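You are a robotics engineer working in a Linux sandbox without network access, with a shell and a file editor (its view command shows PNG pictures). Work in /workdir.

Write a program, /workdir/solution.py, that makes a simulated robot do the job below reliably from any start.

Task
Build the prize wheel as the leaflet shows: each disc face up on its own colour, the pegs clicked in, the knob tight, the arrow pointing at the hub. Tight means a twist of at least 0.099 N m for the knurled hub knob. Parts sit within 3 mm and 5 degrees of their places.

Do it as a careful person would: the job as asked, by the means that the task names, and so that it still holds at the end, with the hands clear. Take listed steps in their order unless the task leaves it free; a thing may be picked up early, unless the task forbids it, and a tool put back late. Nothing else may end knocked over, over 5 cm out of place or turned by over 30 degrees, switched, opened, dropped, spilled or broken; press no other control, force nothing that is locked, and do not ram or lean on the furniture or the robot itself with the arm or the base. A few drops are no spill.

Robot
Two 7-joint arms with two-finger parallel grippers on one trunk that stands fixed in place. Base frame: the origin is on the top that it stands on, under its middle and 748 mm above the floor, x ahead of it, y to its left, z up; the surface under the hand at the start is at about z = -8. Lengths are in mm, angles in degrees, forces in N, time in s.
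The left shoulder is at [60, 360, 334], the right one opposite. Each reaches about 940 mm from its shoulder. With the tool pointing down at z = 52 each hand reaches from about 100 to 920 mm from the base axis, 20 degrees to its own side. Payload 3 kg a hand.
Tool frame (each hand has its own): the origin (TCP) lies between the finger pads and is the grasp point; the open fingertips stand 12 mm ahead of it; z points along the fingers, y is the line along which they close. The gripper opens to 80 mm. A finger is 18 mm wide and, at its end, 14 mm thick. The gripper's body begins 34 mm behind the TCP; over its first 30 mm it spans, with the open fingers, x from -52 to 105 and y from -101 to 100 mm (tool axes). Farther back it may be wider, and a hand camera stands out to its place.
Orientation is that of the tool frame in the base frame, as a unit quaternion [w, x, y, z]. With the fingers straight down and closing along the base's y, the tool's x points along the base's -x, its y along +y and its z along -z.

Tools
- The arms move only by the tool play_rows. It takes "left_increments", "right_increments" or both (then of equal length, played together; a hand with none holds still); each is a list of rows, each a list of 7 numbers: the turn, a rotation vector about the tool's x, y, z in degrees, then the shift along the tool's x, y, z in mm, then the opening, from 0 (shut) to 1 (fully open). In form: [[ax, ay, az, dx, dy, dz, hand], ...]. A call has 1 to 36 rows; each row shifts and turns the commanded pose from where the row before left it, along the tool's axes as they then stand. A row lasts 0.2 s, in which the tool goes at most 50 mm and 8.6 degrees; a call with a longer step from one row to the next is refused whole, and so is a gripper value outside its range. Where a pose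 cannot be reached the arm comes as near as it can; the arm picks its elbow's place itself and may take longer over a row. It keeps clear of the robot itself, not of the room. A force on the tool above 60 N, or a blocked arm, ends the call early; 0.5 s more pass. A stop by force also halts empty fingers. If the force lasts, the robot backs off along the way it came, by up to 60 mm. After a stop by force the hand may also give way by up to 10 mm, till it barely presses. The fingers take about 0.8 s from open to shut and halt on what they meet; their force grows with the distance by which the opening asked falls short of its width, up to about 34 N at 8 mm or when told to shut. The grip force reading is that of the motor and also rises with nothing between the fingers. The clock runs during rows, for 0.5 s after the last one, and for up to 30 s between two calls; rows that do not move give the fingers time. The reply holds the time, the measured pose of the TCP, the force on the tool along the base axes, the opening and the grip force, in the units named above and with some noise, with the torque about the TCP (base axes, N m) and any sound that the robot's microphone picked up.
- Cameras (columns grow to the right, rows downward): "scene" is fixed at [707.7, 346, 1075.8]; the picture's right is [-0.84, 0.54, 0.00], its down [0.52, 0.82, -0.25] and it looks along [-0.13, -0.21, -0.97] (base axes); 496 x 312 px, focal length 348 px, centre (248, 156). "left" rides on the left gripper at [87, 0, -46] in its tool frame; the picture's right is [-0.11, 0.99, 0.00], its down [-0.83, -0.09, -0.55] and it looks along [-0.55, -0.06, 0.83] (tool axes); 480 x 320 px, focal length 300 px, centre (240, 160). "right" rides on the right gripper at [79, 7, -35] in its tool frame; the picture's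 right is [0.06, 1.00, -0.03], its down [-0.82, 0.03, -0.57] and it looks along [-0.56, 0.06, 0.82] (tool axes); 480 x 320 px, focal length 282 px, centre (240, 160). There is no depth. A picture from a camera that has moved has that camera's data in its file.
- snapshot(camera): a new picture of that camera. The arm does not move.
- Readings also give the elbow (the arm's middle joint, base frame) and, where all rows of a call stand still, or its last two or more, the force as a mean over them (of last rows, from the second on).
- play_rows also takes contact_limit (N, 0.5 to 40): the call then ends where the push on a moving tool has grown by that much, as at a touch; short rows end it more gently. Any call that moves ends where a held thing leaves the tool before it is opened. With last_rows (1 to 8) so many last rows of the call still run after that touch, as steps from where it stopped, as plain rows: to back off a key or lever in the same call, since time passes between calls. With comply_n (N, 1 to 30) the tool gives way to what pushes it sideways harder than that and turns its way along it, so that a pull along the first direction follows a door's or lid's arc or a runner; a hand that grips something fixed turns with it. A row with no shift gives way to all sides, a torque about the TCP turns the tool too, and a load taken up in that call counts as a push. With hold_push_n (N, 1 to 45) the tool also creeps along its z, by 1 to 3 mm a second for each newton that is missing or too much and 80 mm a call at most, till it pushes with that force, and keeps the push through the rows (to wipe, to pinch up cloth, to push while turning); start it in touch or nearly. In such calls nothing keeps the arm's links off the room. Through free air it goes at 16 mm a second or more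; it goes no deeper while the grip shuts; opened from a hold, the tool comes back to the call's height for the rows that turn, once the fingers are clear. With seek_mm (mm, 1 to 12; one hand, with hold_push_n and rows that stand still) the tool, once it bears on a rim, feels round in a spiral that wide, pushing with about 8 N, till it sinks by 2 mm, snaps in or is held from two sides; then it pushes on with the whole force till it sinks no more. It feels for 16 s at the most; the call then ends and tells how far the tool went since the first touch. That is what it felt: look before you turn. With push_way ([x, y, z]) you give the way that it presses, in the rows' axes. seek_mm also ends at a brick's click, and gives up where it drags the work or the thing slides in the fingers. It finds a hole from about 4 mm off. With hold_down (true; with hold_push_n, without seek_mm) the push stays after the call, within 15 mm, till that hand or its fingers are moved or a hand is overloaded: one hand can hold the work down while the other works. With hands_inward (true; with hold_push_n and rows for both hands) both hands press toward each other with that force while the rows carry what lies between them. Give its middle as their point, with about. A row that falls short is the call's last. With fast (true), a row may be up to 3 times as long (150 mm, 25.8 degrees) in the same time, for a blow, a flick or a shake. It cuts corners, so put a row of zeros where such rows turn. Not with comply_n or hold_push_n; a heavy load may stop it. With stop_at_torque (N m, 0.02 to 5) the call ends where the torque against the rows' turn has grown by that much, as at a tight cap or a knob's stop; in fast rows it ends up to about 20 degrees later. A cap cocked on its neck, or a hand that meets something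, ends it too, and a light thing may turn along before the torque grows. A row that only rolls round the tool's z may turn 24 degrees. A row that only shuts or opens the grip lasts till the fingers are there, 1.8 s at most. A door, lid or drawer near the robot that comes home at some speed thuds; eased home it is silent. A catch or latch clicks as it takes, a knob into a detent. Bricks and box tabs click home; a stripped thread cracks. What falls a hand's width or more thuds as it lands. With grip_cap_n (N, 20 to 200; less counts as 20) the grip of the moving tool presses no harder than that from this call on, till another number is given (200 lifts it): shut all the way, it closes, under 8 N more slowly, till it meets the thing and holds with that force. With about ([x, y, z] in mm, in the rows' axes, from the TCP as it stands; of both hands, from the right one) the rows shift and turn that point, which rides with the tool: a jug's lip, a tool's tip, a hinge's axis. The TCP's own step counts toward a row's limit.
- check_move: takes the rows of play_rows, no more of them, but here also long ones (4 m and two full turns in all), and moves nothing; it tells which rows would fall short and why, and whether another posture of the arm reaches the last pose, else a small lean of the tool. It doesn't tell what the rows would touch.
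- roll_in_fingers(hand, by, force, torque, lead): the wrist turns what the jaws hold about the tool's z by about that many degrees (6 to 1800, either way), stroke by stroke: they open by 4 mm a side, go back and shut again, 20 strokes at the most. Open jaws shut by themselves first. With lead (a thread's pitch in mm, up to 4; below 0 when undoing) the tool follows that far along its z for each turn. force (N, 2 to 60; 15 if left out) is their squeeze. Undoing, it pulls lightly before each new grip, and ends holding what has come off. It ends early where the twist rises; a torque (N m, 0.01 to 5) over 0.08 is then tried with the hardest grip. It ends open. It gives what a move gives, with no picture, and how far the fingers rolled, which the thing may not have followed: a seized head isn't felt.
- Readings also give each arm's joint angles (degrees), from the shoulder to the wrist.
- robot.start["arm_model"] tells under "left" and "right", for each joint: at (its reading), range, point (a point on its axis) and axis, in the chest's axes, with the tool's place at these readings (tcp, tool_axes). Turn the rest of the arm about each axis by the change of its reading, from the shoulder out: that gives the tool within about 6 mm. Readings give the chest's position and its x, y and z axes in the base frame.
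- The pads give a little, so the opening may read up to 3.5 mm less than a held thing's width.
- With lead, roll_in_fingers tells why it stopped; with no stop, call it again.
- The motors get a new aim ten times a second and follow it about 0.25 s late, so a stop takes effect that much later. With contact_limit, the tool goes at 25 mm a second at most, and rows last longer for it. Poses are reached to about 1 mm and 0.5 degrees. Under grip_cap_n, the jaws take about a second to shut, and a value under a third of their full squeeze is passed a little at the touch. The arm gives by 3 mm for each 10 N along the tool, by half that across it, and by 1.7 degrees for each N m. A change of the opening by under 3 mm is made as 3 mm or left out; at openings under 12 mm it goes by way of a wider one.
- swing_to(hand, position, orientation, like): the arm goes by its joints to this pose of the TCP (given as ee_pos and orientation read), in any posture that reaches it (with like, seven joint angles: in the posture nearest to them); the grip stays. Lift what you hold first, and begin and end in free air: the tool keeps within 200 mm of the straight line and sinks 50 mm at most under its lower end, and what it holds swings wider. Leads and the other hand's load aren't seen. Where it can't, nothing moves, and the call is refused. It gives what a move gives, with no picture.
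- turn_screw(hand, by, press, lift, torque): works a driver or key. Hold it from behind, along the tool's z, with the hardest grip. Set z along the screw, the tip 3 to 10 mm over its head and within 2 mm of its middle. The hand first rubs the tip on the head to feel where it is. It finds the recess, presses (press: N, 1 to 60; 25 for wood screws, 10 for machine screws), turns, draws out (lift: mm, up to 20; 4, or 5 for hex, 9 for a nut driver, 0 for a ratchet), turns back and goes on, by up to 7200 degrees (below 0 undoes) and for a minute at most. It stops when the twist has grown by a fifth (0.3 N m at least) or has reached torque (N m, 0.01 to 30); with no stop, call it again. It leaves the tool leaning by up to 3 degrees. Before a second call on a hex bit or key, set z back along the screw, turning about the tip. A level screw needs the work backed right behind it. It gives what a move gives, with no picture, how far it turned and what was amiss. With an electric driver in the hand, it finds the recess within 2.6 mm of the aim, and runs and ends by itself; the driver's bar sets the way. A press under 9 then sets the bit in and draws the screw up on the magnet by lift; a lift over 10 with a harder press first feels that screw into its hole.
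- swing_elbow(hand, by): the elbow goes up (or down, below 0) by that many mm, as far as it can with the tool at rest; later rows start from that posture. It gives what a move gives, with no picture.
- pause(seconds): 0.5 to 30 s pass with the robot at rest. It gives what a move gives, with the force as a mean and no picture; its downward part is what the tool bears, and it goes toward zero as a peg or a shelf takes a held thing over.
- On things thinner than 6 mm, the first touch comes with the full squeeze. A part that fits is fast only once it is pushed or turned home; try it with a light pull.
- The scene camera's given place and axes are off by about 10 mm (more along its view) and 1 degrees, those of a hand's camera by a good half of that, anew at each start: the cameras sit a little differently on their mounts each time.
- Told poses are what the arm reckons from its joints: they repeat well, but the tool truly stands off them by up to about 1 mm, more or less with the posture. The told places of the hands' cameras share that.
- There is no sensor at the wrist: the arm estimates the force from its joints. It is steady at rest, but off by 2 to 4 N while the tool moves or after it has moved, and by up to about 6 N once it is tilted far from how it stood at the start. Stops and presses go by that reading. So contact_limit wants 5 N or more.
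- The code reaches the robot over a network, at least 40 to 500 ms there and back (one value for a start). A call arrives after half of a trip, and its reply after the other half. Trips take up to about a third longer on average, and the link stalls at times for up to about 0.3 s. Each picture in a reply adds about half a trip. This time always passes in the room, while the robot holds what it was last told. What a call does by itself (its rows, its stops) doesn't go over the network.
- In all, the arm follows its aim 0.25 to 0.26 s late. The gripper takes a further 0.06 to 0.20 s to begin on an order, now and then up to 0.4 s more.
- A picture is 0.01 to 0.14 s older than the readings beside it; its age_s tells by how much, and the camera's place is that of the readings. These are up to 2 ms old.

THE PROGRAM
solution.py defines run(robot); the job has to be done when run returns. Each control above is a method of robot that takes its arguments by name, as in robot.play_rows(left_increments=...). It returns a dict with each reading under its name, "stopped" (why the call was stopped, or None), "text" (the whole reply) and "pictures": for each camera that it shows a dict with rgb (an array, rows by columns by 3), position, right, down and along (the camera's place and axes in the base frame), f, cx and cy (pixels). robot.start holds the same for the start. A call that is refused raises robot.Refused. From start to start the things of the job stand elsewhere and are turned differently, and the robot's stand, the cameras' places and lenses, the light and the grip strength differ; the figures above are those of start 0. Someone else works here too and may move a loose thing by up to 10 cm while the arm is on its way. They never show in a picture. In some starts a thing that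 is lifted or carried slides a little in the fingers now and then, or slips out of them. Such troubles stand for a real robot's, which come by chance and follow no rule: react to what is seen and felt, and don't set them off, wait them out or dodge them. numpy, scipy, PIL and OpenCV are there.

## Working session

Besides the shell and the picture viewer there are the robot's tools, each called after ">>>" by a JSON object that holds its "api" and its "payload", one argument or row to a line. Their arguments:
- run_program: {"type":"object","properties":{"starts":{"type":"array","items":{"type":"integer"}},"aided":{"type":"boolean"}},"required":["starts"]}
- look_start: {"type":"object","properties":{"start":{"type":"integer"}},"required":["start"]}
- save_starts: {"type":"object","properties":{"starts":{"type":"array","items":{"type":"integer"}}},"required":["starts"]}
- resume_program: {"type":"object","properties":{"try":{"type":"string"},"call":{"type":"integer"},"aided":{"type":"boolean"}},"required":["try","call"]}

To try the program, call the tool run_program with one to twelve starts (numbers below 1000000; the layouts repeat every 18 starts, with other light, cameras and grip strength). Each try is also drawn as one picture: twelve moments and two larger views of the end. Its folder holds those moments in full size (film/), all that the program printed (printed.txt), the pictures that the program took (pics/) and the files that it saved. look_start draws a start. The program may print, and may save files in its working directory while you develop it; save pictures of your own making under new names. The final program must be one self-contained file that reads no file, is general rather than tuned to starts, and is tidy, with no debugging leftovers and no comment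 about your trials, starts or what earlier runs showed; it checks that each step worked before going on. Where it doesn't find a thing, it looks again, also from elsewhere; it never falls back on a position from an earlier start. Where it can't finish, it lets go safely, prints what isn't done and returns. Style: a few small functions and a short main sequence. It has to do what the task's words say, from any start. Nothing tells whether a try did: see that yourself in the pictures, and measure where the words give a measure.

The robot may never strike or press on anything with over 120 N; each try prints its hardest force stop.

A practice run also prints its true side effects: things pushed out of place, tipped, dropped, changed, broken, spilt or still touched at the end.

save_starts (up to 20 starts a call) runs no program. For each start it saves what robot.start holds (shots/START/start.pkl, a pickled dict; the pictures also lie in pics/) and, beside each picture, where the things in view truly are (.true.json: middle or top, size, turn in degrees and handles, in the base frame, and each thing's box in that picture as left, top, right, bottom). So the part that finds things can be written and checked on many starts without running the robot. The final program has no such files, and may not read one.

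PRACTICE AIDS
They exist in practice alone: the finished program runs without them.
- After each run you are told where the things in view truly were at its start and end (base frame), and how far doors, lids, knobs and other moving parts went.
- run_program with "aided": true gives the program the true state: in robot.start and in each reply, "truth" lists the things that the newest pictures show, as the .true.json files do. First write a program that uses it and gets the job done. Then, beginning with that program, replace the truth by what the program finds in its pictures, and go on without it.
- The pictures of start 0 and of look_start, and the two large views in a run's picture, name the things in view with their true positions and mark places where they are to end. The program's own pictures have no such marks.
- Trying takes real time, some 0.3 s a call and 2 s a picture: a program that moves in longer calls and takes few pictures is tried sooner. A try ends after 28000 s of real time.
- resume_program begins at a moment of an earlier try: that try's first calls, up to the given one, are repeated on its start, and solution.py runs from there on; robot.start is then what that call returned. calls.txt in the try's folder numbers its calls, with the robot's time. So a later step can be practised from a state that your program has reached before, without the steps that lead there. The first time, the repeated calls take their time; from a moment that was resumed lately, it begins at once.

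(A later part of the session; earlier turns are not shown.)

```bash
cd /workdir && cat src/e_hand.py src/f_bench.py src/g_skills.py
```

```text
# ---------------------------------------------------------------- the hands

STILL = np.zeros(6)
FINGERTIP = 12
FINGER = np.array([(x, share * np.interp(z, (-22, -6), (25, 14)), z) for x in np.linspace(-9, 9, 5)
                   for share in np.linspace(0, 1, 4) for z in (-34, -22, -14, -6, 2, 7, FINGERTIP)])


def raised(pose, by, up=Z):
    return shift(by * up) @ pose


def difference(pose, other):
    """How far apart two poses are, a degree counting as two millimetres."""
    return np.linalg.norm((pose - other)[:3] * [81, 81, 81, 1])


def box(low, high, gap):
    return np.array(list(itertools.product(*(np.linspace(a, b, int((b - a) / gap) + 2) for a, b in zip(low, high)))))


def rows_through(poses, stride, spin):
    rows = []
    for start, end in zip(poses, poses[1:]):
        angles, offset = turn_of(inverse(start) @ end), (end - start)[:3, 3]
        count = int(np.ceil(max(np.linalg.norm(offset) / stride, np.linalg.norm(angles) / spin) - 1e-4))
        rows += [np.r_[angles, offset @ (start @ turn(angles * k / count))[:3, :3]] / count for k in range(count)]
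    return rows


class Hand:
    """An arm with its gripper and camera. held is the thing in its fingers, in the tool's frame."""

    def __init__(self, robot, side):
        self.robot, self.side, self.sign = robot, side, 1 if side == "left" else -1
        self.opening, self.held, self.heard, self.lens = 80, None, "", Lens()
        self.read(robot.start)
        self.mount = inverse(self.pose) @ camera_pose(robot.start["pictures"][side])
        self.joints = Joints(robot.start["arm_model"][side], shift(robot.start["chest position"]))

    def read(self, reply):
        self.pose = shift(reply[self.side + "_ee_pos"])
        self.pose[:3, :3] = Rotation.from_quat(np.roll(reply[self.side + "_orientation"], -1)).as_matrix()
        self.angles, self.force = np.array(reply[self.side + "_joint angles"]), np.array(reply[self.side + "_ft_force"])
        self.width = reply[self.side + "_gripper_width"]

    def call(self, control, **arguments):
        try:
            reply = getattr(self.robot, control)(**arguments)
        except self.robot.Refused as refusal:
            raise Mishap(str(refusal)) from None
        self.read(reply)
        self.heard += reply.get("heard") or ""
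        return reply

    def play(self, rows=(), **options):
        rows = rows or [STILL]
        for first in range(0, len(rows), 36):
            increments = [[*map(float, row), self.opening / 80] for row in rows[first:first + 36]]
            reply = self.call("play_rows", **{self.side + "_increments": increments}, **options)
            if self.held and (self.width < 3 or "left the tool" in (reply["stopped"] or "")):
                lost, self.held = self.held, None
                raise Mishap(f"the {lost.part.name} slipped out of the fingers")
            if reply["stopped"]:
                break
        return reply

    @property
    def span(self):
        return self.width if self.held else self.opening

    def load(self):
        return [self.held.at(self.held.part.skin)] if self.held else []

    def fingers(self, width):
        return [(FINGER + Y * width / 2) * [1, sign, 1] for sign in (1, -1)]

    def body(self):
        camera = (self.mount @ self.lens.error)[:3, 3]
        return np.vstack([box((-21, -101, -90), (21, 101, -34), 22), box((-52, -17, -80), (-20, 17, -44), 20),
                          box(camera - (11, 25, 35), camera + (25, 25, -2), 20), box((-50, -50, -280), (50, 50, -110), 60)])

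    def posture(self, goal):
        """The joint angles in which the arm best reaches the goal, or None."""
        seeds = [(-20 * self.sign, 10, 0, 120, 0, 50, wrist) for wrist in (-140, 40)]
        found = [angles for angles in (self.joints.solve(goal, seed) for seed in seeds) if angles is not None]
        return min(found, key=self.joints.strain, default=None)

    def unwind(self, height):
        """Rise to the height and bring the elbow back up."""
        pose = raised(self.pose, max(0, height - self.pose[2, 3]))
        angles = self.posture(pose)
        if angles is not None:
            self.move(pose, stride=50)
            with contextlib.suppress(Mishap):
                self.call("swing_to", hand=self.side, position=pose[:3, 3].tolist(), like=angles.tolist(),
                          orientation=np.roll(Rotation.from_matrix(pose[:3, :3]).as_quat(), 1).tolist())

    def path(self, goal):
        """Poses on the straight line to the goal that turn the way in which the joints can follow."""
        angles = self.posture(goal)
        expect(angles is not None, "a place is out of reach")
        count = int(max(np.linalg.norm((goal - self.pose)[:3, 3]) / 55, abs(angles - self.angles).max() / 15))
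        poses = []
        for share in np.linspace(0, 1, count + 2)[1:-1]:
            poses.append(self.joints.forward(self.angles + share * (angles - self.angles))[0])
            poses[-1][:3, 3] = (self.pose + share * (goal - self.pose))[:3, 3]
        return [self.pose, *poses, goal]

    def fly(self, path, heights):
        """Rise, follow the path no lower than the heights, and come down to its end."""
        above = [raised(pose, max(0, height - pose[2, 3])) for pose, height in zip(path, ndimage.maximum_filter1d(heights, 3))]
        legs = [path[0], above[0]], above, [above[-1], path[-1]]
        reply = self.play([row for leg in legs for row in rows_through(leg, 65, 22) + [STILL]] + [STILL], fast=True)
        expect(difference(self.pose, path[-1]) < 20, reply["stopped"] or "the arm fell short")

    def move(self, *poses, stride=25):
        self.play(rows_through([self.pose, *poses], stride, 8))

    def close_in(self, goal, up=Z):
        """Come down to the goal in short steps, each making up for most of what the last one missed."""
        self.move(raised(goal, 10.5, up), raised(goal, 8, up))
        for gap in 4, 0:
            miss = (goal - self.pose)[:3, 3] + gap * up
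            aim = shift(.7 * miss + .3 * (miss @ up) * up) @ self.pose
            self.move(raised(aim, 2.5, up), aim)

    def short_of(self, goal, up=Z):
        return (self.pose - goal)[:3, 3] @ up

    def feel_to(self, goal, up=Z):
        """Go straight down as far as the goal, or until something is touched."""
        self.play(rows_through([self.pose, raised(self.pose, -self.short_of(goal, up), up)], 2.5, 3), contact_limit=6)

    def ease_off(self, way=-Z):
        for _ in range(5):
            if self.force[2] > 7:
                self.move(raised(self.pose, .33 * self.force[2], -way))

    def seek(self, reach):
        self.play([STILL] * 7, hold_push_n=10, push_way=(-self.pose[2, :3]).tolist(), seek_mm=reach)
        self.ease_off()

    def click(self):
        """Press on until a snap is heard or the hand sinks too far; the push leans to the shoulder, as the arm gives outward."""
        way, start = unit(at_height((self.joints.points[1] - self.pose[:3, 3])[:2] / 3000, -1)), self.pose
        for _ in range(14):
            if "snap" not in self.heard and self.force[2] < 47 and self.short_of(start) > -9:
                self.move(raised(self.pose, 3, way))
        self.ease_off(way)

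    def open(self, width):
        self.opening, self.held = float(min(width, 80)), None
        self.play()

    def grip(self, thing):
        self.open(0)
        expect(self.width > 4, f"the fingers shut without the {thing.part.name}")
        self.held = thing.after(inverse(self.pose))
        self.held.pose[1, 3] = 0

    def snap(self):
        """A view past the fingers and what they hold, and the same view of the held thing in the tool's frame."""
        picture = self.robot.snapshot(camera=self.side)["pictures"][self.side]
        fingers = self.fingers(self.width)
        return (View(picture, camera_pose(picture), self.lens, [moved(self.pose, cloud) for cloud in fingers + self.load()]),
                View(picture, self.mount, self.lens, fingers))

    def viewpoint(self, target, distance, yaw, slant, roll):
        """The tool's pose in which its camera looks at the target."""
        camera = shift(target) @ turn(Z * yaw) @ turn(-Y * slant) @ shift(0, 0, distance) @ DOWN @ turn((90 + roll) * Z)
        return camera @ inverse(self.mount @ self.lens.error)


# ---------------------------------------------------------------- the bench

FLAT, FREE = (3, 3, 0, 0, 0, 8), (3, 3, 3, 10, 10, 8)
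FRONT_RIGHT = (630, -330), (610, -180), (630, -40)
BACK_RIGHT = (420, -330), (440, -170), (450, 0)
FRONT_LEFT = (640, 180), (600, 310), (640, 450)
BACK_LEFT = (430, 220), (370, 350), (420, 470)


def leaflet_gaps(points):
    """The leaflet leans just in front of the trunk; how far the points are above its room, and how far beside it."""
    return points[:, 2] - np.interp(points[:, 0], (170, 330), (260, -30)), abs(points[:, 1] - 45) - 250


def tipped(thing, angle, direction):
    return thing.after(shift(thing.middle) @ turn(at_height(polar(angle, direction), 0)) @ shift(-thing.middle))


class Bench:
    """The hands and what is known of the things: fixtures by their names, and the parts that still lie about."""

    def __init__(self, robot):
        self.hands = self.left, self.right = Hand(robot, "left"), Hand(robot, "right")
        self.size, self.table = 1, 0
        self.fixed, self.loose, self.filled, self.tight = {}, [], {KNOB: [], DISC: [], PEG: []}, False
        self.busy, self.doubt, self.hues = self.right, None, None
        self.chosen, self.failed, self.fell = [], [], set()

    def other(self, hand):
        return self.left if hand is self.right else self.right

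    def hand_at(self, place):
        return self.left if place[1] > 60 and self.hues is not None else self.right

    def things(self):
        return [*self.fixed.values(), *self.loose]

    def gaps(self, points):
        """How far each point is from the nearest thing."""
        gaps = np.minimum(points[:, 2] - self.table, np.maximum(*leaflet_gaps(points)))
        for thing in self.things():
            near = np.linalg.norm(points - thing.place, axis=1) < thing.part.radius + 30
            if near.any():
                gaps[near] = np.minimum(gaps[near], thing.distance(points[near]))
        return gaps

    def crowding(self, hand, pose, span):
        """By how many millimetres the hand would lack room."""
        fingers, body = (self.gaps(moved(pose, cloud)) for cloud in (np.vstack(hand.fingers(span)), hand.body()))
        return 2 * max(0, 2 - fingers.min()) + max(0, 6 - body.min()) + np.exp(-abs(fingers) / 5).mean() + np.exp(-abs(body) / 20).max()

    def choose(self, hand, poses, costs=0, spans=None):
        """The index of the pose that is in easy reach, has room, takes little turning and hasn't failed before."""
        costs = costs + np.array([(difference(pose, hand.pose) + difference(pose, shift(pose[:3, 3]) @ DOWN)) / 2500
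                                  + sum(np.exp(-difference(pose, other) / 25) for other in self.failed) for pose in poses])
        best, lowest = None, np.inf
        for index in np.argsort(costs):
            pose, cost = poses[index], costs[index]
            if cost < lowest:
                cost += self.crowding(hand, pose, spans[index] if spans else hand.span)
            for height in 0, 60:
                if cost < lowest:
                    cost += hand.joints.strain(hand.posture(raised(pose, height))) / 2
            if cost < lowest:
                best, lowest = index, cost - .05
        expect(best is not None, "a place is out of reach")
        self.chosen.append(poses[best])
        return best

    def headroom(self, points):
        """How far the points stand above everything that is near them."""
        above, beside = leaflet_gaps(points)
        tops = np.maximum(self.table + 35, (points[:, 2] - above) * (beside < 0))
        for thing in self.things() + [piece for base in self.things() for piece in base.load]:
            for prism in thing.part.prisms:
                near = prism.outline.distance(thing.local(at_height(points[:, :2], thing.place[2]))[:, :2]) < 35
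                near &= np.linalg.norm((points - thing.place)[:, :2], axis=1) < thing.part.radius + 35
                tops[near] = np.maximum(tops[near], thing.at(prism.skin())[:, 2].max())
        return (points[:, 2] - tops).min()

    def travel(self, hand, goal, alone=True):
        other = self.other(hand)
        if alone and other.sign * (other.pose - goal)[1, 3] < 380:
            self.park(other)
        if abs(hand.angles[2]) > 30 and goal[2, 3] > self.table + 160:
            hand.unwind(self.table + 200)
        path = hand.path(goal)
        cloud = np.vstack([*hand.fingers(hand.span), hand.body(), *hand.load()])
        self.busy = hand
        hand.fly(path, [pose[2, 3] + 12 - self.headroom(moved(pose, cloud)) for pose in path])

    def park(self, hand):
        pose = shift(480, hand.sign * 470 + 60, 240) @ DOWN
        if difference(hand.pose, pose) > 20:
            self.travel(hand, pose, alone=False)

    def look(self, hand, target, distance, slant, yaw=0):
        """A view of the target, from as near to the given direction as the hand can get."""
        changes = np.array(list(itertools.product((0, 50, 100), range(-180, 180, 20), range(-80, 81, 40))))
        poses = [hand.viewpoint(target, distance + farther, yaw + aside, slant, roll) for farther, aside, roll in changes]
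        self.travel(hand, poses[self.choose(hand, poses, abs(changes) @ [.03, .03, .004])])
        return hand.snap()[0]

    def look_round(self, hand, target, distance=185):
        return [self.look(hand, target, distance, 38, yaw) for yaw in (-55, 55)]

    def bases(self):
        return [thing for thing in self.things() if thing.part in (STAND, WHEEL)]

    def levels(self, xy):
        return [np.r_[xy, self.table + height * self.size] for height in (0, 12.2)]

    def guesses(self, part, xy, reach):
        """How the part may rest near this spot; only one that fell may be on the stand or the wheel, or be a lying post."""
        if part not in self.fell:
            return [guess for guess in resting(part, self.size, self.levels(xy)) if part is PEG or not guess.lying]
        tops = [np.r_[xy, base.place[2]] for base in self.bases() if base.distance(np.r_[xy, base.place[2]]) <= reach + 1]
        return resting(part, self.size, self.levels(xy) + tops)

    def is_new(self, thing, views):
        """Whether a find is not a known thing over again, a piece of the stand or the wheel, or an empty ring."""
        twins = [other for other in self.loose if other.part is thing.part]
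        if thing.part is DISC and emblem(thing, views) < EMBLEM:
            twins += [self.fixed["wheel"].fitting(DISC, seat) for seat in SEATS[DISC]]
        column = thing.middle + np.outer(range(-15, 50, 5), Z)
        return all(twin.distance(column).min() > 1 for twin in twins) and all(base.distance(column[3:]).min() > 1 for base in self.bases())

    def gave_trouble(self, thing):
        return sum(np.linalg.norm(pose[:2, 3] - thing.middle[:2]) < 20 for pose in self.failed)

    def scan(self, spots, parts):
        """Look down on the spots and note the parts round them; gives the views."""
        views = [self.look(self.hand_at(spot), (*spot, self.table), 275, 5) for spot in spots]
        low, high = np.min(spots, 0) - 90, np.max(spots, 0) + 90
        grid = list(itertools.product(*(np.linspace(a, b, int((b - a) / 88) + 2) for a, b in zip(low, high))))
        for part in parts:
            self.loose = [thing for thing in self.loose
                          if thing.part is not part or (thing.place[:2] < low).any() or (thing.place[:2] > high).any()]
            guesses = [guess for xy in grid for guess in self.guesses(part, xy, 45)]
            for score, thing in hunt(guesses, views, 45, 4.5 if part in (WHEEL, ARROW) else 2.5, FLAT, 40):
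                if score > .75 * part.sure and self.is_new(thing, views):
                    self.loose.append(replace(thing, hue=disc_hue(thing, views), score=score))
        return views

    def find_board(self, name, views, guesses, reach):
        for _, guess in search(guesses, views, reach, 4)[:1]:
            self.fixed[name] = fit(guess, views, (3, 3, 0, 0, 0, 2))

    def inspect(self, guess, views):
        """How the part truly lies, level or leaning, or None if it isn't there."""
        for _, level in hunt(self.guesses(guess.part, guess.middle[:2], 0), views, 20, 2, FLAT, 6)[:1]:
            thing = best_fit([level] + [tipped(level, 20, direction) for direction in range(0, 360, 45)], views, FREE)
            if (support(thing, views) < 1.1 * support(level, views)
                    or abs(thing.tilt - level.tilt) < 5 and abs(thing.place[2] - level.place[2]) < 2.5):
                thing = level
            if certainty(thing, views) > thing.part.sure:
                return replace(thing, hue=disc_hue(thing, views), score=guess.score,
                               face_down=emblem(thing, views) < EMBLEM if thing.part is DISC else thing.tilt > 140)
        return None

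    def find(self, part, count=1):
        """Look until so many of the part are known; gives one of them, seen closely, and those views."""
        here = np.clip(self.busy.pose[:2, 3] if self.doubt is None else self.doubt, (400, -400), (660, 500))
        zones = sorted((FRONT_RIGHT, BACK_RIGHT, FRONT_LEFT, BACK_LEFT), key=lambda zone: -np.linalg.norm(zone[1] - here))
        if self.doubt is not None:
            self.scan(here + polar(45, np.array([0, 120, 240])), [part])
            self.doubt = None
        while True:
            known = [thing for thing in self.loose if thing.part is part]
            if sum(not self.gave_trouble(thing) for thing in known) < count and zones:
                self.scan(zones.pop(), [part])
                continue
            expect(known, f"no {part.name} is to be seen")
            guess = max(known, key=lambda thing: thing.score - .1 * self.gave_trouble(thing))
            views = self.look_round(self.hand_at(guess.place), guess.middle, 240 if part is WHEEL else 185)
            self.loose.remove(guess)
            self.loose = [other for other in self.loose if other.score > 1.3 * other.part.sure
                          or np.linalg.norm(other.middle - guess.middle) > 70 or certainty(other, views) > .75 * other.part.sure]
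            thing = self.inspect(guess, views)
            if thing:
                return thing, views


# ---------------------------------------------------------------- taking and placing

def lying_grip(rod, along, yaw):
    """The tool's pose over a lying peg or post; with no yaw, its head points away from the hand's camera."""
    axis = rod.pose[:3, 2]
    side = unit(np.cross(Z, axis))
    pose = shift(rod.middle)
    pose[:3, :3] = np.c_[axis, side, np.cross(axis, side)]
    return pose @ shift(along, 0, 7.8) @ turn(Z * yaw) @ DOWN


def grips_on(thing):
    """The ways to take the thing, each as the tool's pose, the opening and a cost."""
    width = thing.size * thing.part.width
    if not thing.lying:
        return [(thing.frame(DOWN @ grip if thing.tilt > 90 else grip), width + room, 3 * grip[2, 2] - room / 12) for grip in thing.part.grips for room in (14, 6)]
    ready = [(lying_grip(thing, -6.5, 0), width + room, 1 - room / 10) for room in (10, 4)]
    across = [(lying_grip(thing, along, yaw), width + 5, 2.5) for along in range(-9, 16, 3) for yaw in (0, 180)]
    askew = [(lying_grip(thing, 0, yaw) @ shift(aside * X), abs(polar(thing.size, yaw)) @ [12, 32] + 6, 3.2 + abs(aside) / 20)
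             for yaw in range(0, 360, 10) for aside in range(-8, 9, 4)]
    return ready + across + askew * (thing.part is PEG)


def best_grip(bench, hand, thing, aim=None):
    """The best way to take the thing; with an aim, one that also lets the hand put it into that pose."""
    poses, openings, costs = zip(*grips_on(thing))
    later = [] if aim is None else [aim @ inverse(thing.pose) @ pose for pose in poses]
    strains = [min(9, hand.joints.strain(hand.posture(pose)) + bench.crowding(hand, pose, openings[0])) for pose in later]
    index = bench.choose(hand, poses, np.add(costs, strains or 0), openings)
    return poses[index], openings[index]


def grasp(hand, thing, grip, depth, up=Z):
    hand.close_in(raised(grip, depth, up), up)
    hand.feel_to(grip, up)
    expect(hand.short_of(grip, up) < 3, f"the fingers met something beside the {thing.part.name}")
    hand.grip(thing)
    hand.move(raised(hand.pose, 24, up), stride=8)


def pick(bench, thing, views, aim=None):
    """Pick the thing up with the hand that has just looked at it."""
    hand = bench.busy
    grip, hand.opening = best_grip(bench, hand, thing, aim)
    up = Z if thing.lying else thing.pose[:3, 2] * np.sign(thing.pose[2, 2])
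    depth = (thing.at(thing.part.skin) @ up).max() - (moved(grip, FINGER) @ up).min() + 3
    bench.loose.append(thing)
    bench.travel(hand, raised(grip, depth + 35, up))
    bench.loose.remove(thing)
    view = hand.snap()[0]
    seen = fit(thing, views + [view, view], FLAT if thing.part.rests[1:] else FLAT[:2])
    expect(support(seen, [view]) > .5 * support(thing, views), f"the {thing.part.name} is no longer where it was")
    grasp(hand, seen, seen.pose @ inverse(thing.pose) @ grip, depth, up)


def holder(bench):
    return next((hand for hand in bench.hands if hand.held), None)


def let_go(hand, rise=30):
    hand.open(hand.width + 9)
    hand.move(raised(hand.pose, rise))


def leave(bench, hand):
    """Let go of the held thing where it is, to take it anew."""
    bench.loose.append(replace(hand.held.after(hand.pose), score=1))
    let_go(hand)


def free_spot(bench, near, radius):
    """A level spot with so much room on it, and with room for the gripper above it."""
    patch = at_height(np.vstack([polar(r, np.arange(0, 360, 20)) for r in np.arange(10, radius + 25, 12)]), 0)
    room = np.vstack([patch + 4 * Z, at_height(polar(125, np.arange(0, 360, 10)), 25)])
    spots = [spot for xy in itertools.product(range(420, 641, 20), range(-360, 461, 20)) for spot in bench.levels(xy)]
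    return min(spots, key=lambda spot: np.linalg.norm(spot - near) / 300
               + np.sum(bench.gaps(spot + room) < 3) + np.sum(bench.gaps(spot + patch - 4 * Z) > 0))


def lay_down(bench, hand):
    """Set the held thing down nearby, turned so that it is easily taken again."""
    held = hand.held
    spot = free_spot(bench, hand.pose[:3, 3], held.part.radius)
    resting_grip = shift(0, 0, hand.load()[0][:, 2].max()) @ DOWN if held.lying else inverse(held.frame(inverse(held.part.rests[0])))
    poses = [shift(spot) @ pose @ resting_grip for pose in spun(15)]
    goal = poses[bench.choose(hand, poses, [-2 * (pose @ held.pose)[0, 2] for pose in poses])]
    bench.travel(hand, raised(goal, 12))
    hand.feel_to(raised(goal, -15))
    leave(bench, hand)


def hand_over(bench, giver, tilt, spot):
    """The giver tilts the thing's top toward the other hand, which takes it from there."""
    taker, sign, held = bench.other(giver), giver.sign, giver.held
    reach = 10 if held.part is DISC else 17 * held.size
    offers = [shift(spot[0], spot[1] * sign, bench.table + spot[2] + more) @ turn(-tilt * sign * X) @ turn(-90 * sign * Z) @ DOWN
              for more in (0, 25, 55)]
    bench.travel(giver, offers[bench.choose(giver, offers, np.arange(3))], alone=False)
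    meeting = giver.pose @ shift(held.middle) @ turn(2 * tilt * Y) @ turn(-90 * sign * Z) @ shift(-reach * Z)
    up, taker.opening = -meeting[:3, 2], giver.width + 15
    bench.travel(taker, raised(meeting, 65, up), alone=False)
    taker.close_in(raised(meeting, np.ptp(held.part.skin[:, 2]) / 2 - reach + 17, up), up)
    taker.feel_to(meeting, up)
    taker.grip(replace(held, pose=taker.pose @ shift(0, 0, reach + taker.short_of(meeting, up)) @ DOWN
                       @ shift(-held.size * held.part.middle), face_down=False))
    giver.open(giver.width + 15)
    taker.move(raised(taker.pose, 65, up))
    giver.move(giver.pose @ shift(-30 * Z))
    return taker


def first_to_move(bench, thing):
    """The thing itself or, where the fingers have no room round it, the neighbour that hems it in."""
    skin = thing.at(thing.part.skin)
    near = [other for other in bench.loose if other.distance(skin).min() < 18 and other.score > other.part.sure]
    if not near or bench.crowding(bench.busy, *best_grip(bench, bench.busy, thing)) < 4:
        return thing
    bench.loose[bench.loose.index(near[0])] = thing
    return near[0]


def take(bench, part, count=1, aim=None):
    """Gives the hand that holds one of the part, the right way up and from above."""
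    for _ in range(5):
        if not holder(bench):
            thing, views = bench.find(part, count)
            first = first_to_move(bench, thing)
            pick(bench, first, views, aim if first is thing else None)
        hand = holder(bench)
        held = hand.held
        if held.part is part and not held.lying:
            return hand_over(bench, hand, 90, (520, 130, 220)) if held.face_down else hand
        if held.part is part and held.pose[0, 2] < -.99 and held.middle[0] < -4:
            return hand_over(bench, hand, 45, (500, 300, 115))
        lay_down(bench, hand)
    raise Mishap(f"the {part.name} cannot be taken from above")


def hover(bench, hand, base, seats, height):
    """Carry the held thing over its seat on the base and look at both; gives the tool's pose in which it would sit."""
    goals = [base.frame(seat) @ inverse(hand.held.pose) for seat in seats]
    index = bench.choose(hand, goals)
    bench.travel(hand, raised(goals[index], height))
    view, own = hand.snap()
    if hand.held.part is ARROW:
        hand.held = best_fit(hand.held.twisted(range(-15, 16, 5)), [own], (1, .5, 1, 0, 0, 6))
    elif hand.held.part is POST:
        hand.held = fit(hand.held, [own], (1, 1))
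    if base.part in (WHEEL, MORTISE):
        base = fit(base, [view], (2, 2, 0, 0, 0, 2 * (base.part is WHEEL)))
        expect(support(base, [view]) > .6 * base.part.sure, f"the {base.part.name} is no longer where it was")
    return base.frame(seats[index]) @ inverse(hand.held.pose)


def lower(hand, goal, entry):
    """Come down on the goal from above its entry; gives by how much the tool stops above it."""
    hand.close_in(raised(goal, entry + 3))
    hand.feel_to(raised(goal, -6))
    return hand.short_of(goal)


def seat(hand, goal, entry, play):
    """Lower the held thing into its seat, feeling for it where it lands on the rim, and let go."""
    lower(hand, goal, entry)
    for reach in 2, 4:
        if hand.short_of(goal) > play:
            hand.seek(reach)
    expect(abs(hand.short_of(goal)) < play, f"the {hand.held.part.name} did not go home")
    let_go(hand, 35)


def sits(thing, views):
    """Whether the views show the thing where it ought to be."""
    seen = fit(thing, views, (2, 2, 2))
    return np.linalg.norm(seen.place - thing.place) < 3 and certainty(seen, views) > .8 * thing.part.sure
```

```bash
cd /workdir && cat dev.py build.py lg.sh key.sh; python3 build.py limit=2100; tail -5 solution.py
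```

```text
# ================================================================ DEV ONLY
import pickle, sys, time, base64, zlib, traceback
np.set_printoptions(suppress=True, precision=1, linewidth=200)
PARTS = {p.name: p for p in list(globals().values()) if isinstance(p, Part)}
D = dict(n=0, calls=0, t=0, log=[], truth=[], bench=None, events=[])
def pack(t): return t and (t.part.name, t.pose.tolist(), float(t.size), [pack(x) for x in t.load], float(t.hue), float(t.score))
def unpack(t): return t and Thing(PARTS[t[0]], np.array(t[1]), t[2], tuple(unpack(x) for x in t[3]), t[4], t[5])
def state(b):
    plain = {k: (v.tolist() if isinstance(v, (np.ndarray, np.generic)) else v) for k, v in vars(b).items() if k not in ('hands', 'left', 'right', 'fixed', 'loose', 'filled', 'busy', 'chosen', 'failed', 'fell')}
    return dict(plain=plain, fixed={k: pack(v) for k, v in b.fixed.items()}, loose=[pack(t) for t in b.loose], filled={p.name: v for p, v in b.filled.items()},
                busy=b.busy.side, hands=[(float(h.opening), pack(h.held), h.lens.error.tolist(), h.mount.tolist(), h.pose.tolist(), h.angles.tolist(), h.width) for h in b.hands], step=D.get('step'), call=D['calls'])
def restore(b, s):
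    for k, v in s['plain'].items(): setattr(b, k.replace('twisted', 'tight'), np.array(v) if isinstance(v, list) else v)
    b.fixed = {k: unpack(v) for k, v in s['fixed'].items()}; b.loose = [unpack(t) for t in s['loose']]
    b.filled = {PARTS[k]: v for k, v in s['filled'].items()}; b.busy = getattr(b, s['busy'])
    for h, x in zip(b.hands, s['hands']): h.opening, h.held, h.lens.error, h.mount = x[0], unpack(x[1]), np.array(x[2]), np.array(x[3])
def log(*a):
    with open('log.txt', 'a') as f: print(f"{D['calls']:4d} {D['t']:6.1f}", *a, file=f)
def stack():
    return [f.name for f in traceback.extract_stack() if f.name in NAMES]
NAMES = {k for k, v in list(globals().items()) + list(vars(Bench).items()) + list(vars(Hand).items()) if callable(v)} - {'run', 'carry_out', 'call', 'play', 'snap', 'stack', 'log'}
TRUE = {'bearing': ('bearing', 6), 'knob': ('knob', 8.5), 'post': ('pointer post', 37), 'peg': ('peg', 0), 'disc': ('disc', 7.5), 'wheel': ('six', 10), 'arrow': ('arrow', 6), 'stand': ('stand', 19.5), 'spindle': ('stand', 19.5)}
def vs(t):
    if t is None: return 'None'
    out = f'{t.part.name} {t.place} tilt {t.tilt:.0f}'
    if t.part.name in TRUE:
        n, z = TRUE[t.part.name]; c = t.at([9.5 * (n == 'arrow'), 0, z])
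        T = [x for x in D['truth'] if n in x['name']]
        if T:
            x = min(T, key=lambda x: np.linalg.norm(c - x['centre'])); out += f" ERR {c - x['centre']} true tilt {x['tilt']} {x['name'][:6]}"
    return out
class Spy:
    def __init__(s, robot): s.robot, s.start, s.Refused = robot, robot.start, robot.Refused
    def __getattr__(s, name):
        def f(**k):
            D['calls'] += 1
            r = getattr(s.robot, name)(**k)
            if name == 'snapshot':
                D['truth'] = r.get('truth') or []; b = D['bench']; p = r['pictures'][k['camera']]; tag = '.'.join(stack())
                D['n'] += 1
                pickle.dump(dict(picture={k: v for k, v in p.items() if k != 'rgb'}, side=k['camera'], truth=D['truth'], state=state(b), tag=tag), open(f"v{D['n']:03d}.pkl", 'wb'))
                cv2.imwrite(f"v{D['n']:03d}.png", p['rgb'][..., ::-1]); log('PIC', D['n'], k['camera'], tag)
                return r
            D['t'] = r.get('time', D['t']); side = k.get('hand') or ('left' if 'left_increments' in k else 'right')
            extra = {a: v for a, v in r.items() if not a.startswith(('left', 'right', 'stopped in', 'stops so', 'chest', 'text', 'time', 'truth', 'pictures')) and v}
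            log('  ', side[0], '.'.join(stack()[-2:]), len(k.get(side + '_increments', '')), r[side + '_ee_pos'], 'F', r[side + '_ft_force'], 'w', r[side + '_gripper_width'], 'q', np.round(r[side + '_joint angles']).astype(int)[[2, 3, 4, 5, 6]], {a[:8]: str(v).split('hand): ')[-1][:70].replace('the force on the tool changed by as much as was asked; the commanded p', 'TOUCH') for a, v in extra.items()} or '')
            return r
        return f
def watch(owner, name, show):
    old = owner[name] if isinstance(owner, dict) else getattr(owner, name)
    def wrapper(*a, **k):
        r = old(*a, **k)
        try: log(name.upper(), show(r, *a, **k))
        except Exception as e: log(name.upper(), 'LOGFAIL', repr(e))
        return r
    owner.__setitem__(name, wrapper) if isinstance(owner, dict) else setattr(owner, name, wrapper)
G = globals()
watch(Bench, 'inspect', lambda r, b, g, v: f'guess {g.place} {g.score:.2f} -> {vs(r)} ' + (f'c {certainty(r, v):.2f}' if r else ''))
watch(Bench, 'scan', lambda r, b, s, parts, *a: ''.join(f'\n        {t.score:.2f} hue {t.hue:.0f} {vs(t)}' for t in b.loose if t.part in parts and t.score > t.part.sure))
watch(Bench, 'travel', lambda r, b, h, g, **k: f'miss {difference(h.pose, g):.1f}')
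watch(G, 'best_grip', lambda r, b, h, t, a=0: f'{r[0][:3, 3]} x {r[0][:3, 0]} open {r[1]:.0f} crowd {b.crowding(h, *r):.1f} z {r[0][:3, 2]}')
watch(G, 'pick', lambda r, b, *a: f'held {b.busy.held.place} {turn_of(b.busy.held.pose)}')
watch(G, 'hover', lambda r, b, h, *a, **k: f'goal {r[:3, 3]} x {r[:3, 0]} crowd {b.crowding(h, r, h.span):.1f} held {h.held.place} {vs(h.held.after(h.pose))}')
watch(G, 'lower', lambda r, h, g, e: f'{r:.1f} off {(h.pose - g)[:2, 3]}')
watch(G, 'measure_wheel', lambda r, b: f"size {b.size:.3f} table {b.table:.1f} {b.right.lens.error[:3, 3]} {vs(b.loose[0])}")
watch(G, 'view_fixture', lambda r, b, h, n: vs(b.fixed[n]) + str([(x['size'], x['foot_top_z']) for x in D['truth'] if 'stand' in x['name']]))
watch(G, 'view_wheel', lambda r, b, h: vs(b.fixed['wheel']) + f" yaw {bearing_of(b.fixed['wheel'].pose[:2, 0]):.1f} sup {support(b.fixed['wheel'], r):.2f}")
watch(G, 'take_stock', lambda r, b, h: {p.name: v for p, v in b.filled.items()})
_init, _carry, _run, _print = Bench.__init__, carry_out, run, print
def print(*a, **k):
    if 'file' not in k: log('PRINT', *a)
    _print(*a, **k)
def init(b, robot):
    _init(b, robot); D['bench'] = b
    if RESUME: restore(b, RESUME)
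Bench.__init__ = init
def carry_out(b, part, is_done, work):
    D['step'] = D.get('step', -1) + 1
    if RESUME and D['step'] < RESUME['step'] or D['step'] in SKIP: return True
    def done(b):
        pickle.dump(state(b), open(f"s{D['calls']:04d}.pkl", 'wb')); log('=====', is_done.__name__)
        if D['t'] > LIMIT: raise SystemError('time limit')
        return is_done(b)
    return _carry(b, part, done, work)
def run(robot):
    spy = Spy(robot)
    if RESUME:
        D['calls'] = RESUME['call'] + 1
        fake = dict(position=[0, 0, 0], right=X, down=Y, along=Z)
        spy.start = dict(robot.pause(seconds=.5), arm_model=ARM, pictures=dict(left=fake, right=fake))
    try: _run(spy)
    except Exception: print(traceback.format_exc()[-500:])
    print('end', D['t'], 'calls', D['calls'], 'pics', D['n'])
import glob,sys,pickle
src=''.join(open(f).read() for f in sorted(glob.glob('src/*.py')))
a=dict(x.split('=') for x in sys.argv[1:])
if 'final' not in a:
    st=pickle.load(open(a['resume'],'rb')) if 'resume' in a else None
    src+=open('dev.py').read()+f"\nnan=np.nan\nRESUME={st!r}\nSKIP=[{a.get('skip','')}]\nLIMIT={a.get('limit',2500)}\n"+(open('ex/arm.py').read() if st else '')
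    if 'extra' in a: src+='\n'+open(a['extra']).read()
open('solution.py','w').write(src); compile(src,'s','exec'); print(len(src.splitlines()),'lines')
#!/bin/bash
# lg.sh run from to [exclude]
grep -v "${4:-TRAVEL\|close_in\|PIC}" runs/$1/log.txt | awk -v a=$2 -v b=$3 '{if ($1 ~ /^[0-9]+$/) c=$1} c>=a && c<=b' | sed 's/, / /g; s/  */ /g' | cut -c1-${W:-190}
#!/bin/bash
# key.sh run marker [pattern]
sed -n "/$2/,\$p" runs/$1/log.txt | grep "${3:-INSPECT\|BEST\|PRINT\|LOWER\|HOVER\|heard\|PICK}" | sed 's/, / /g; s/  */ /g; s/\[ /[/g; s/ \]/]/g; s/guess \[[^]]*\]//' | cut -c1-${W:-150}
1543 lines

nan=np.nan
RESUME=None
SKIP=[]
LIMIT=2100
```

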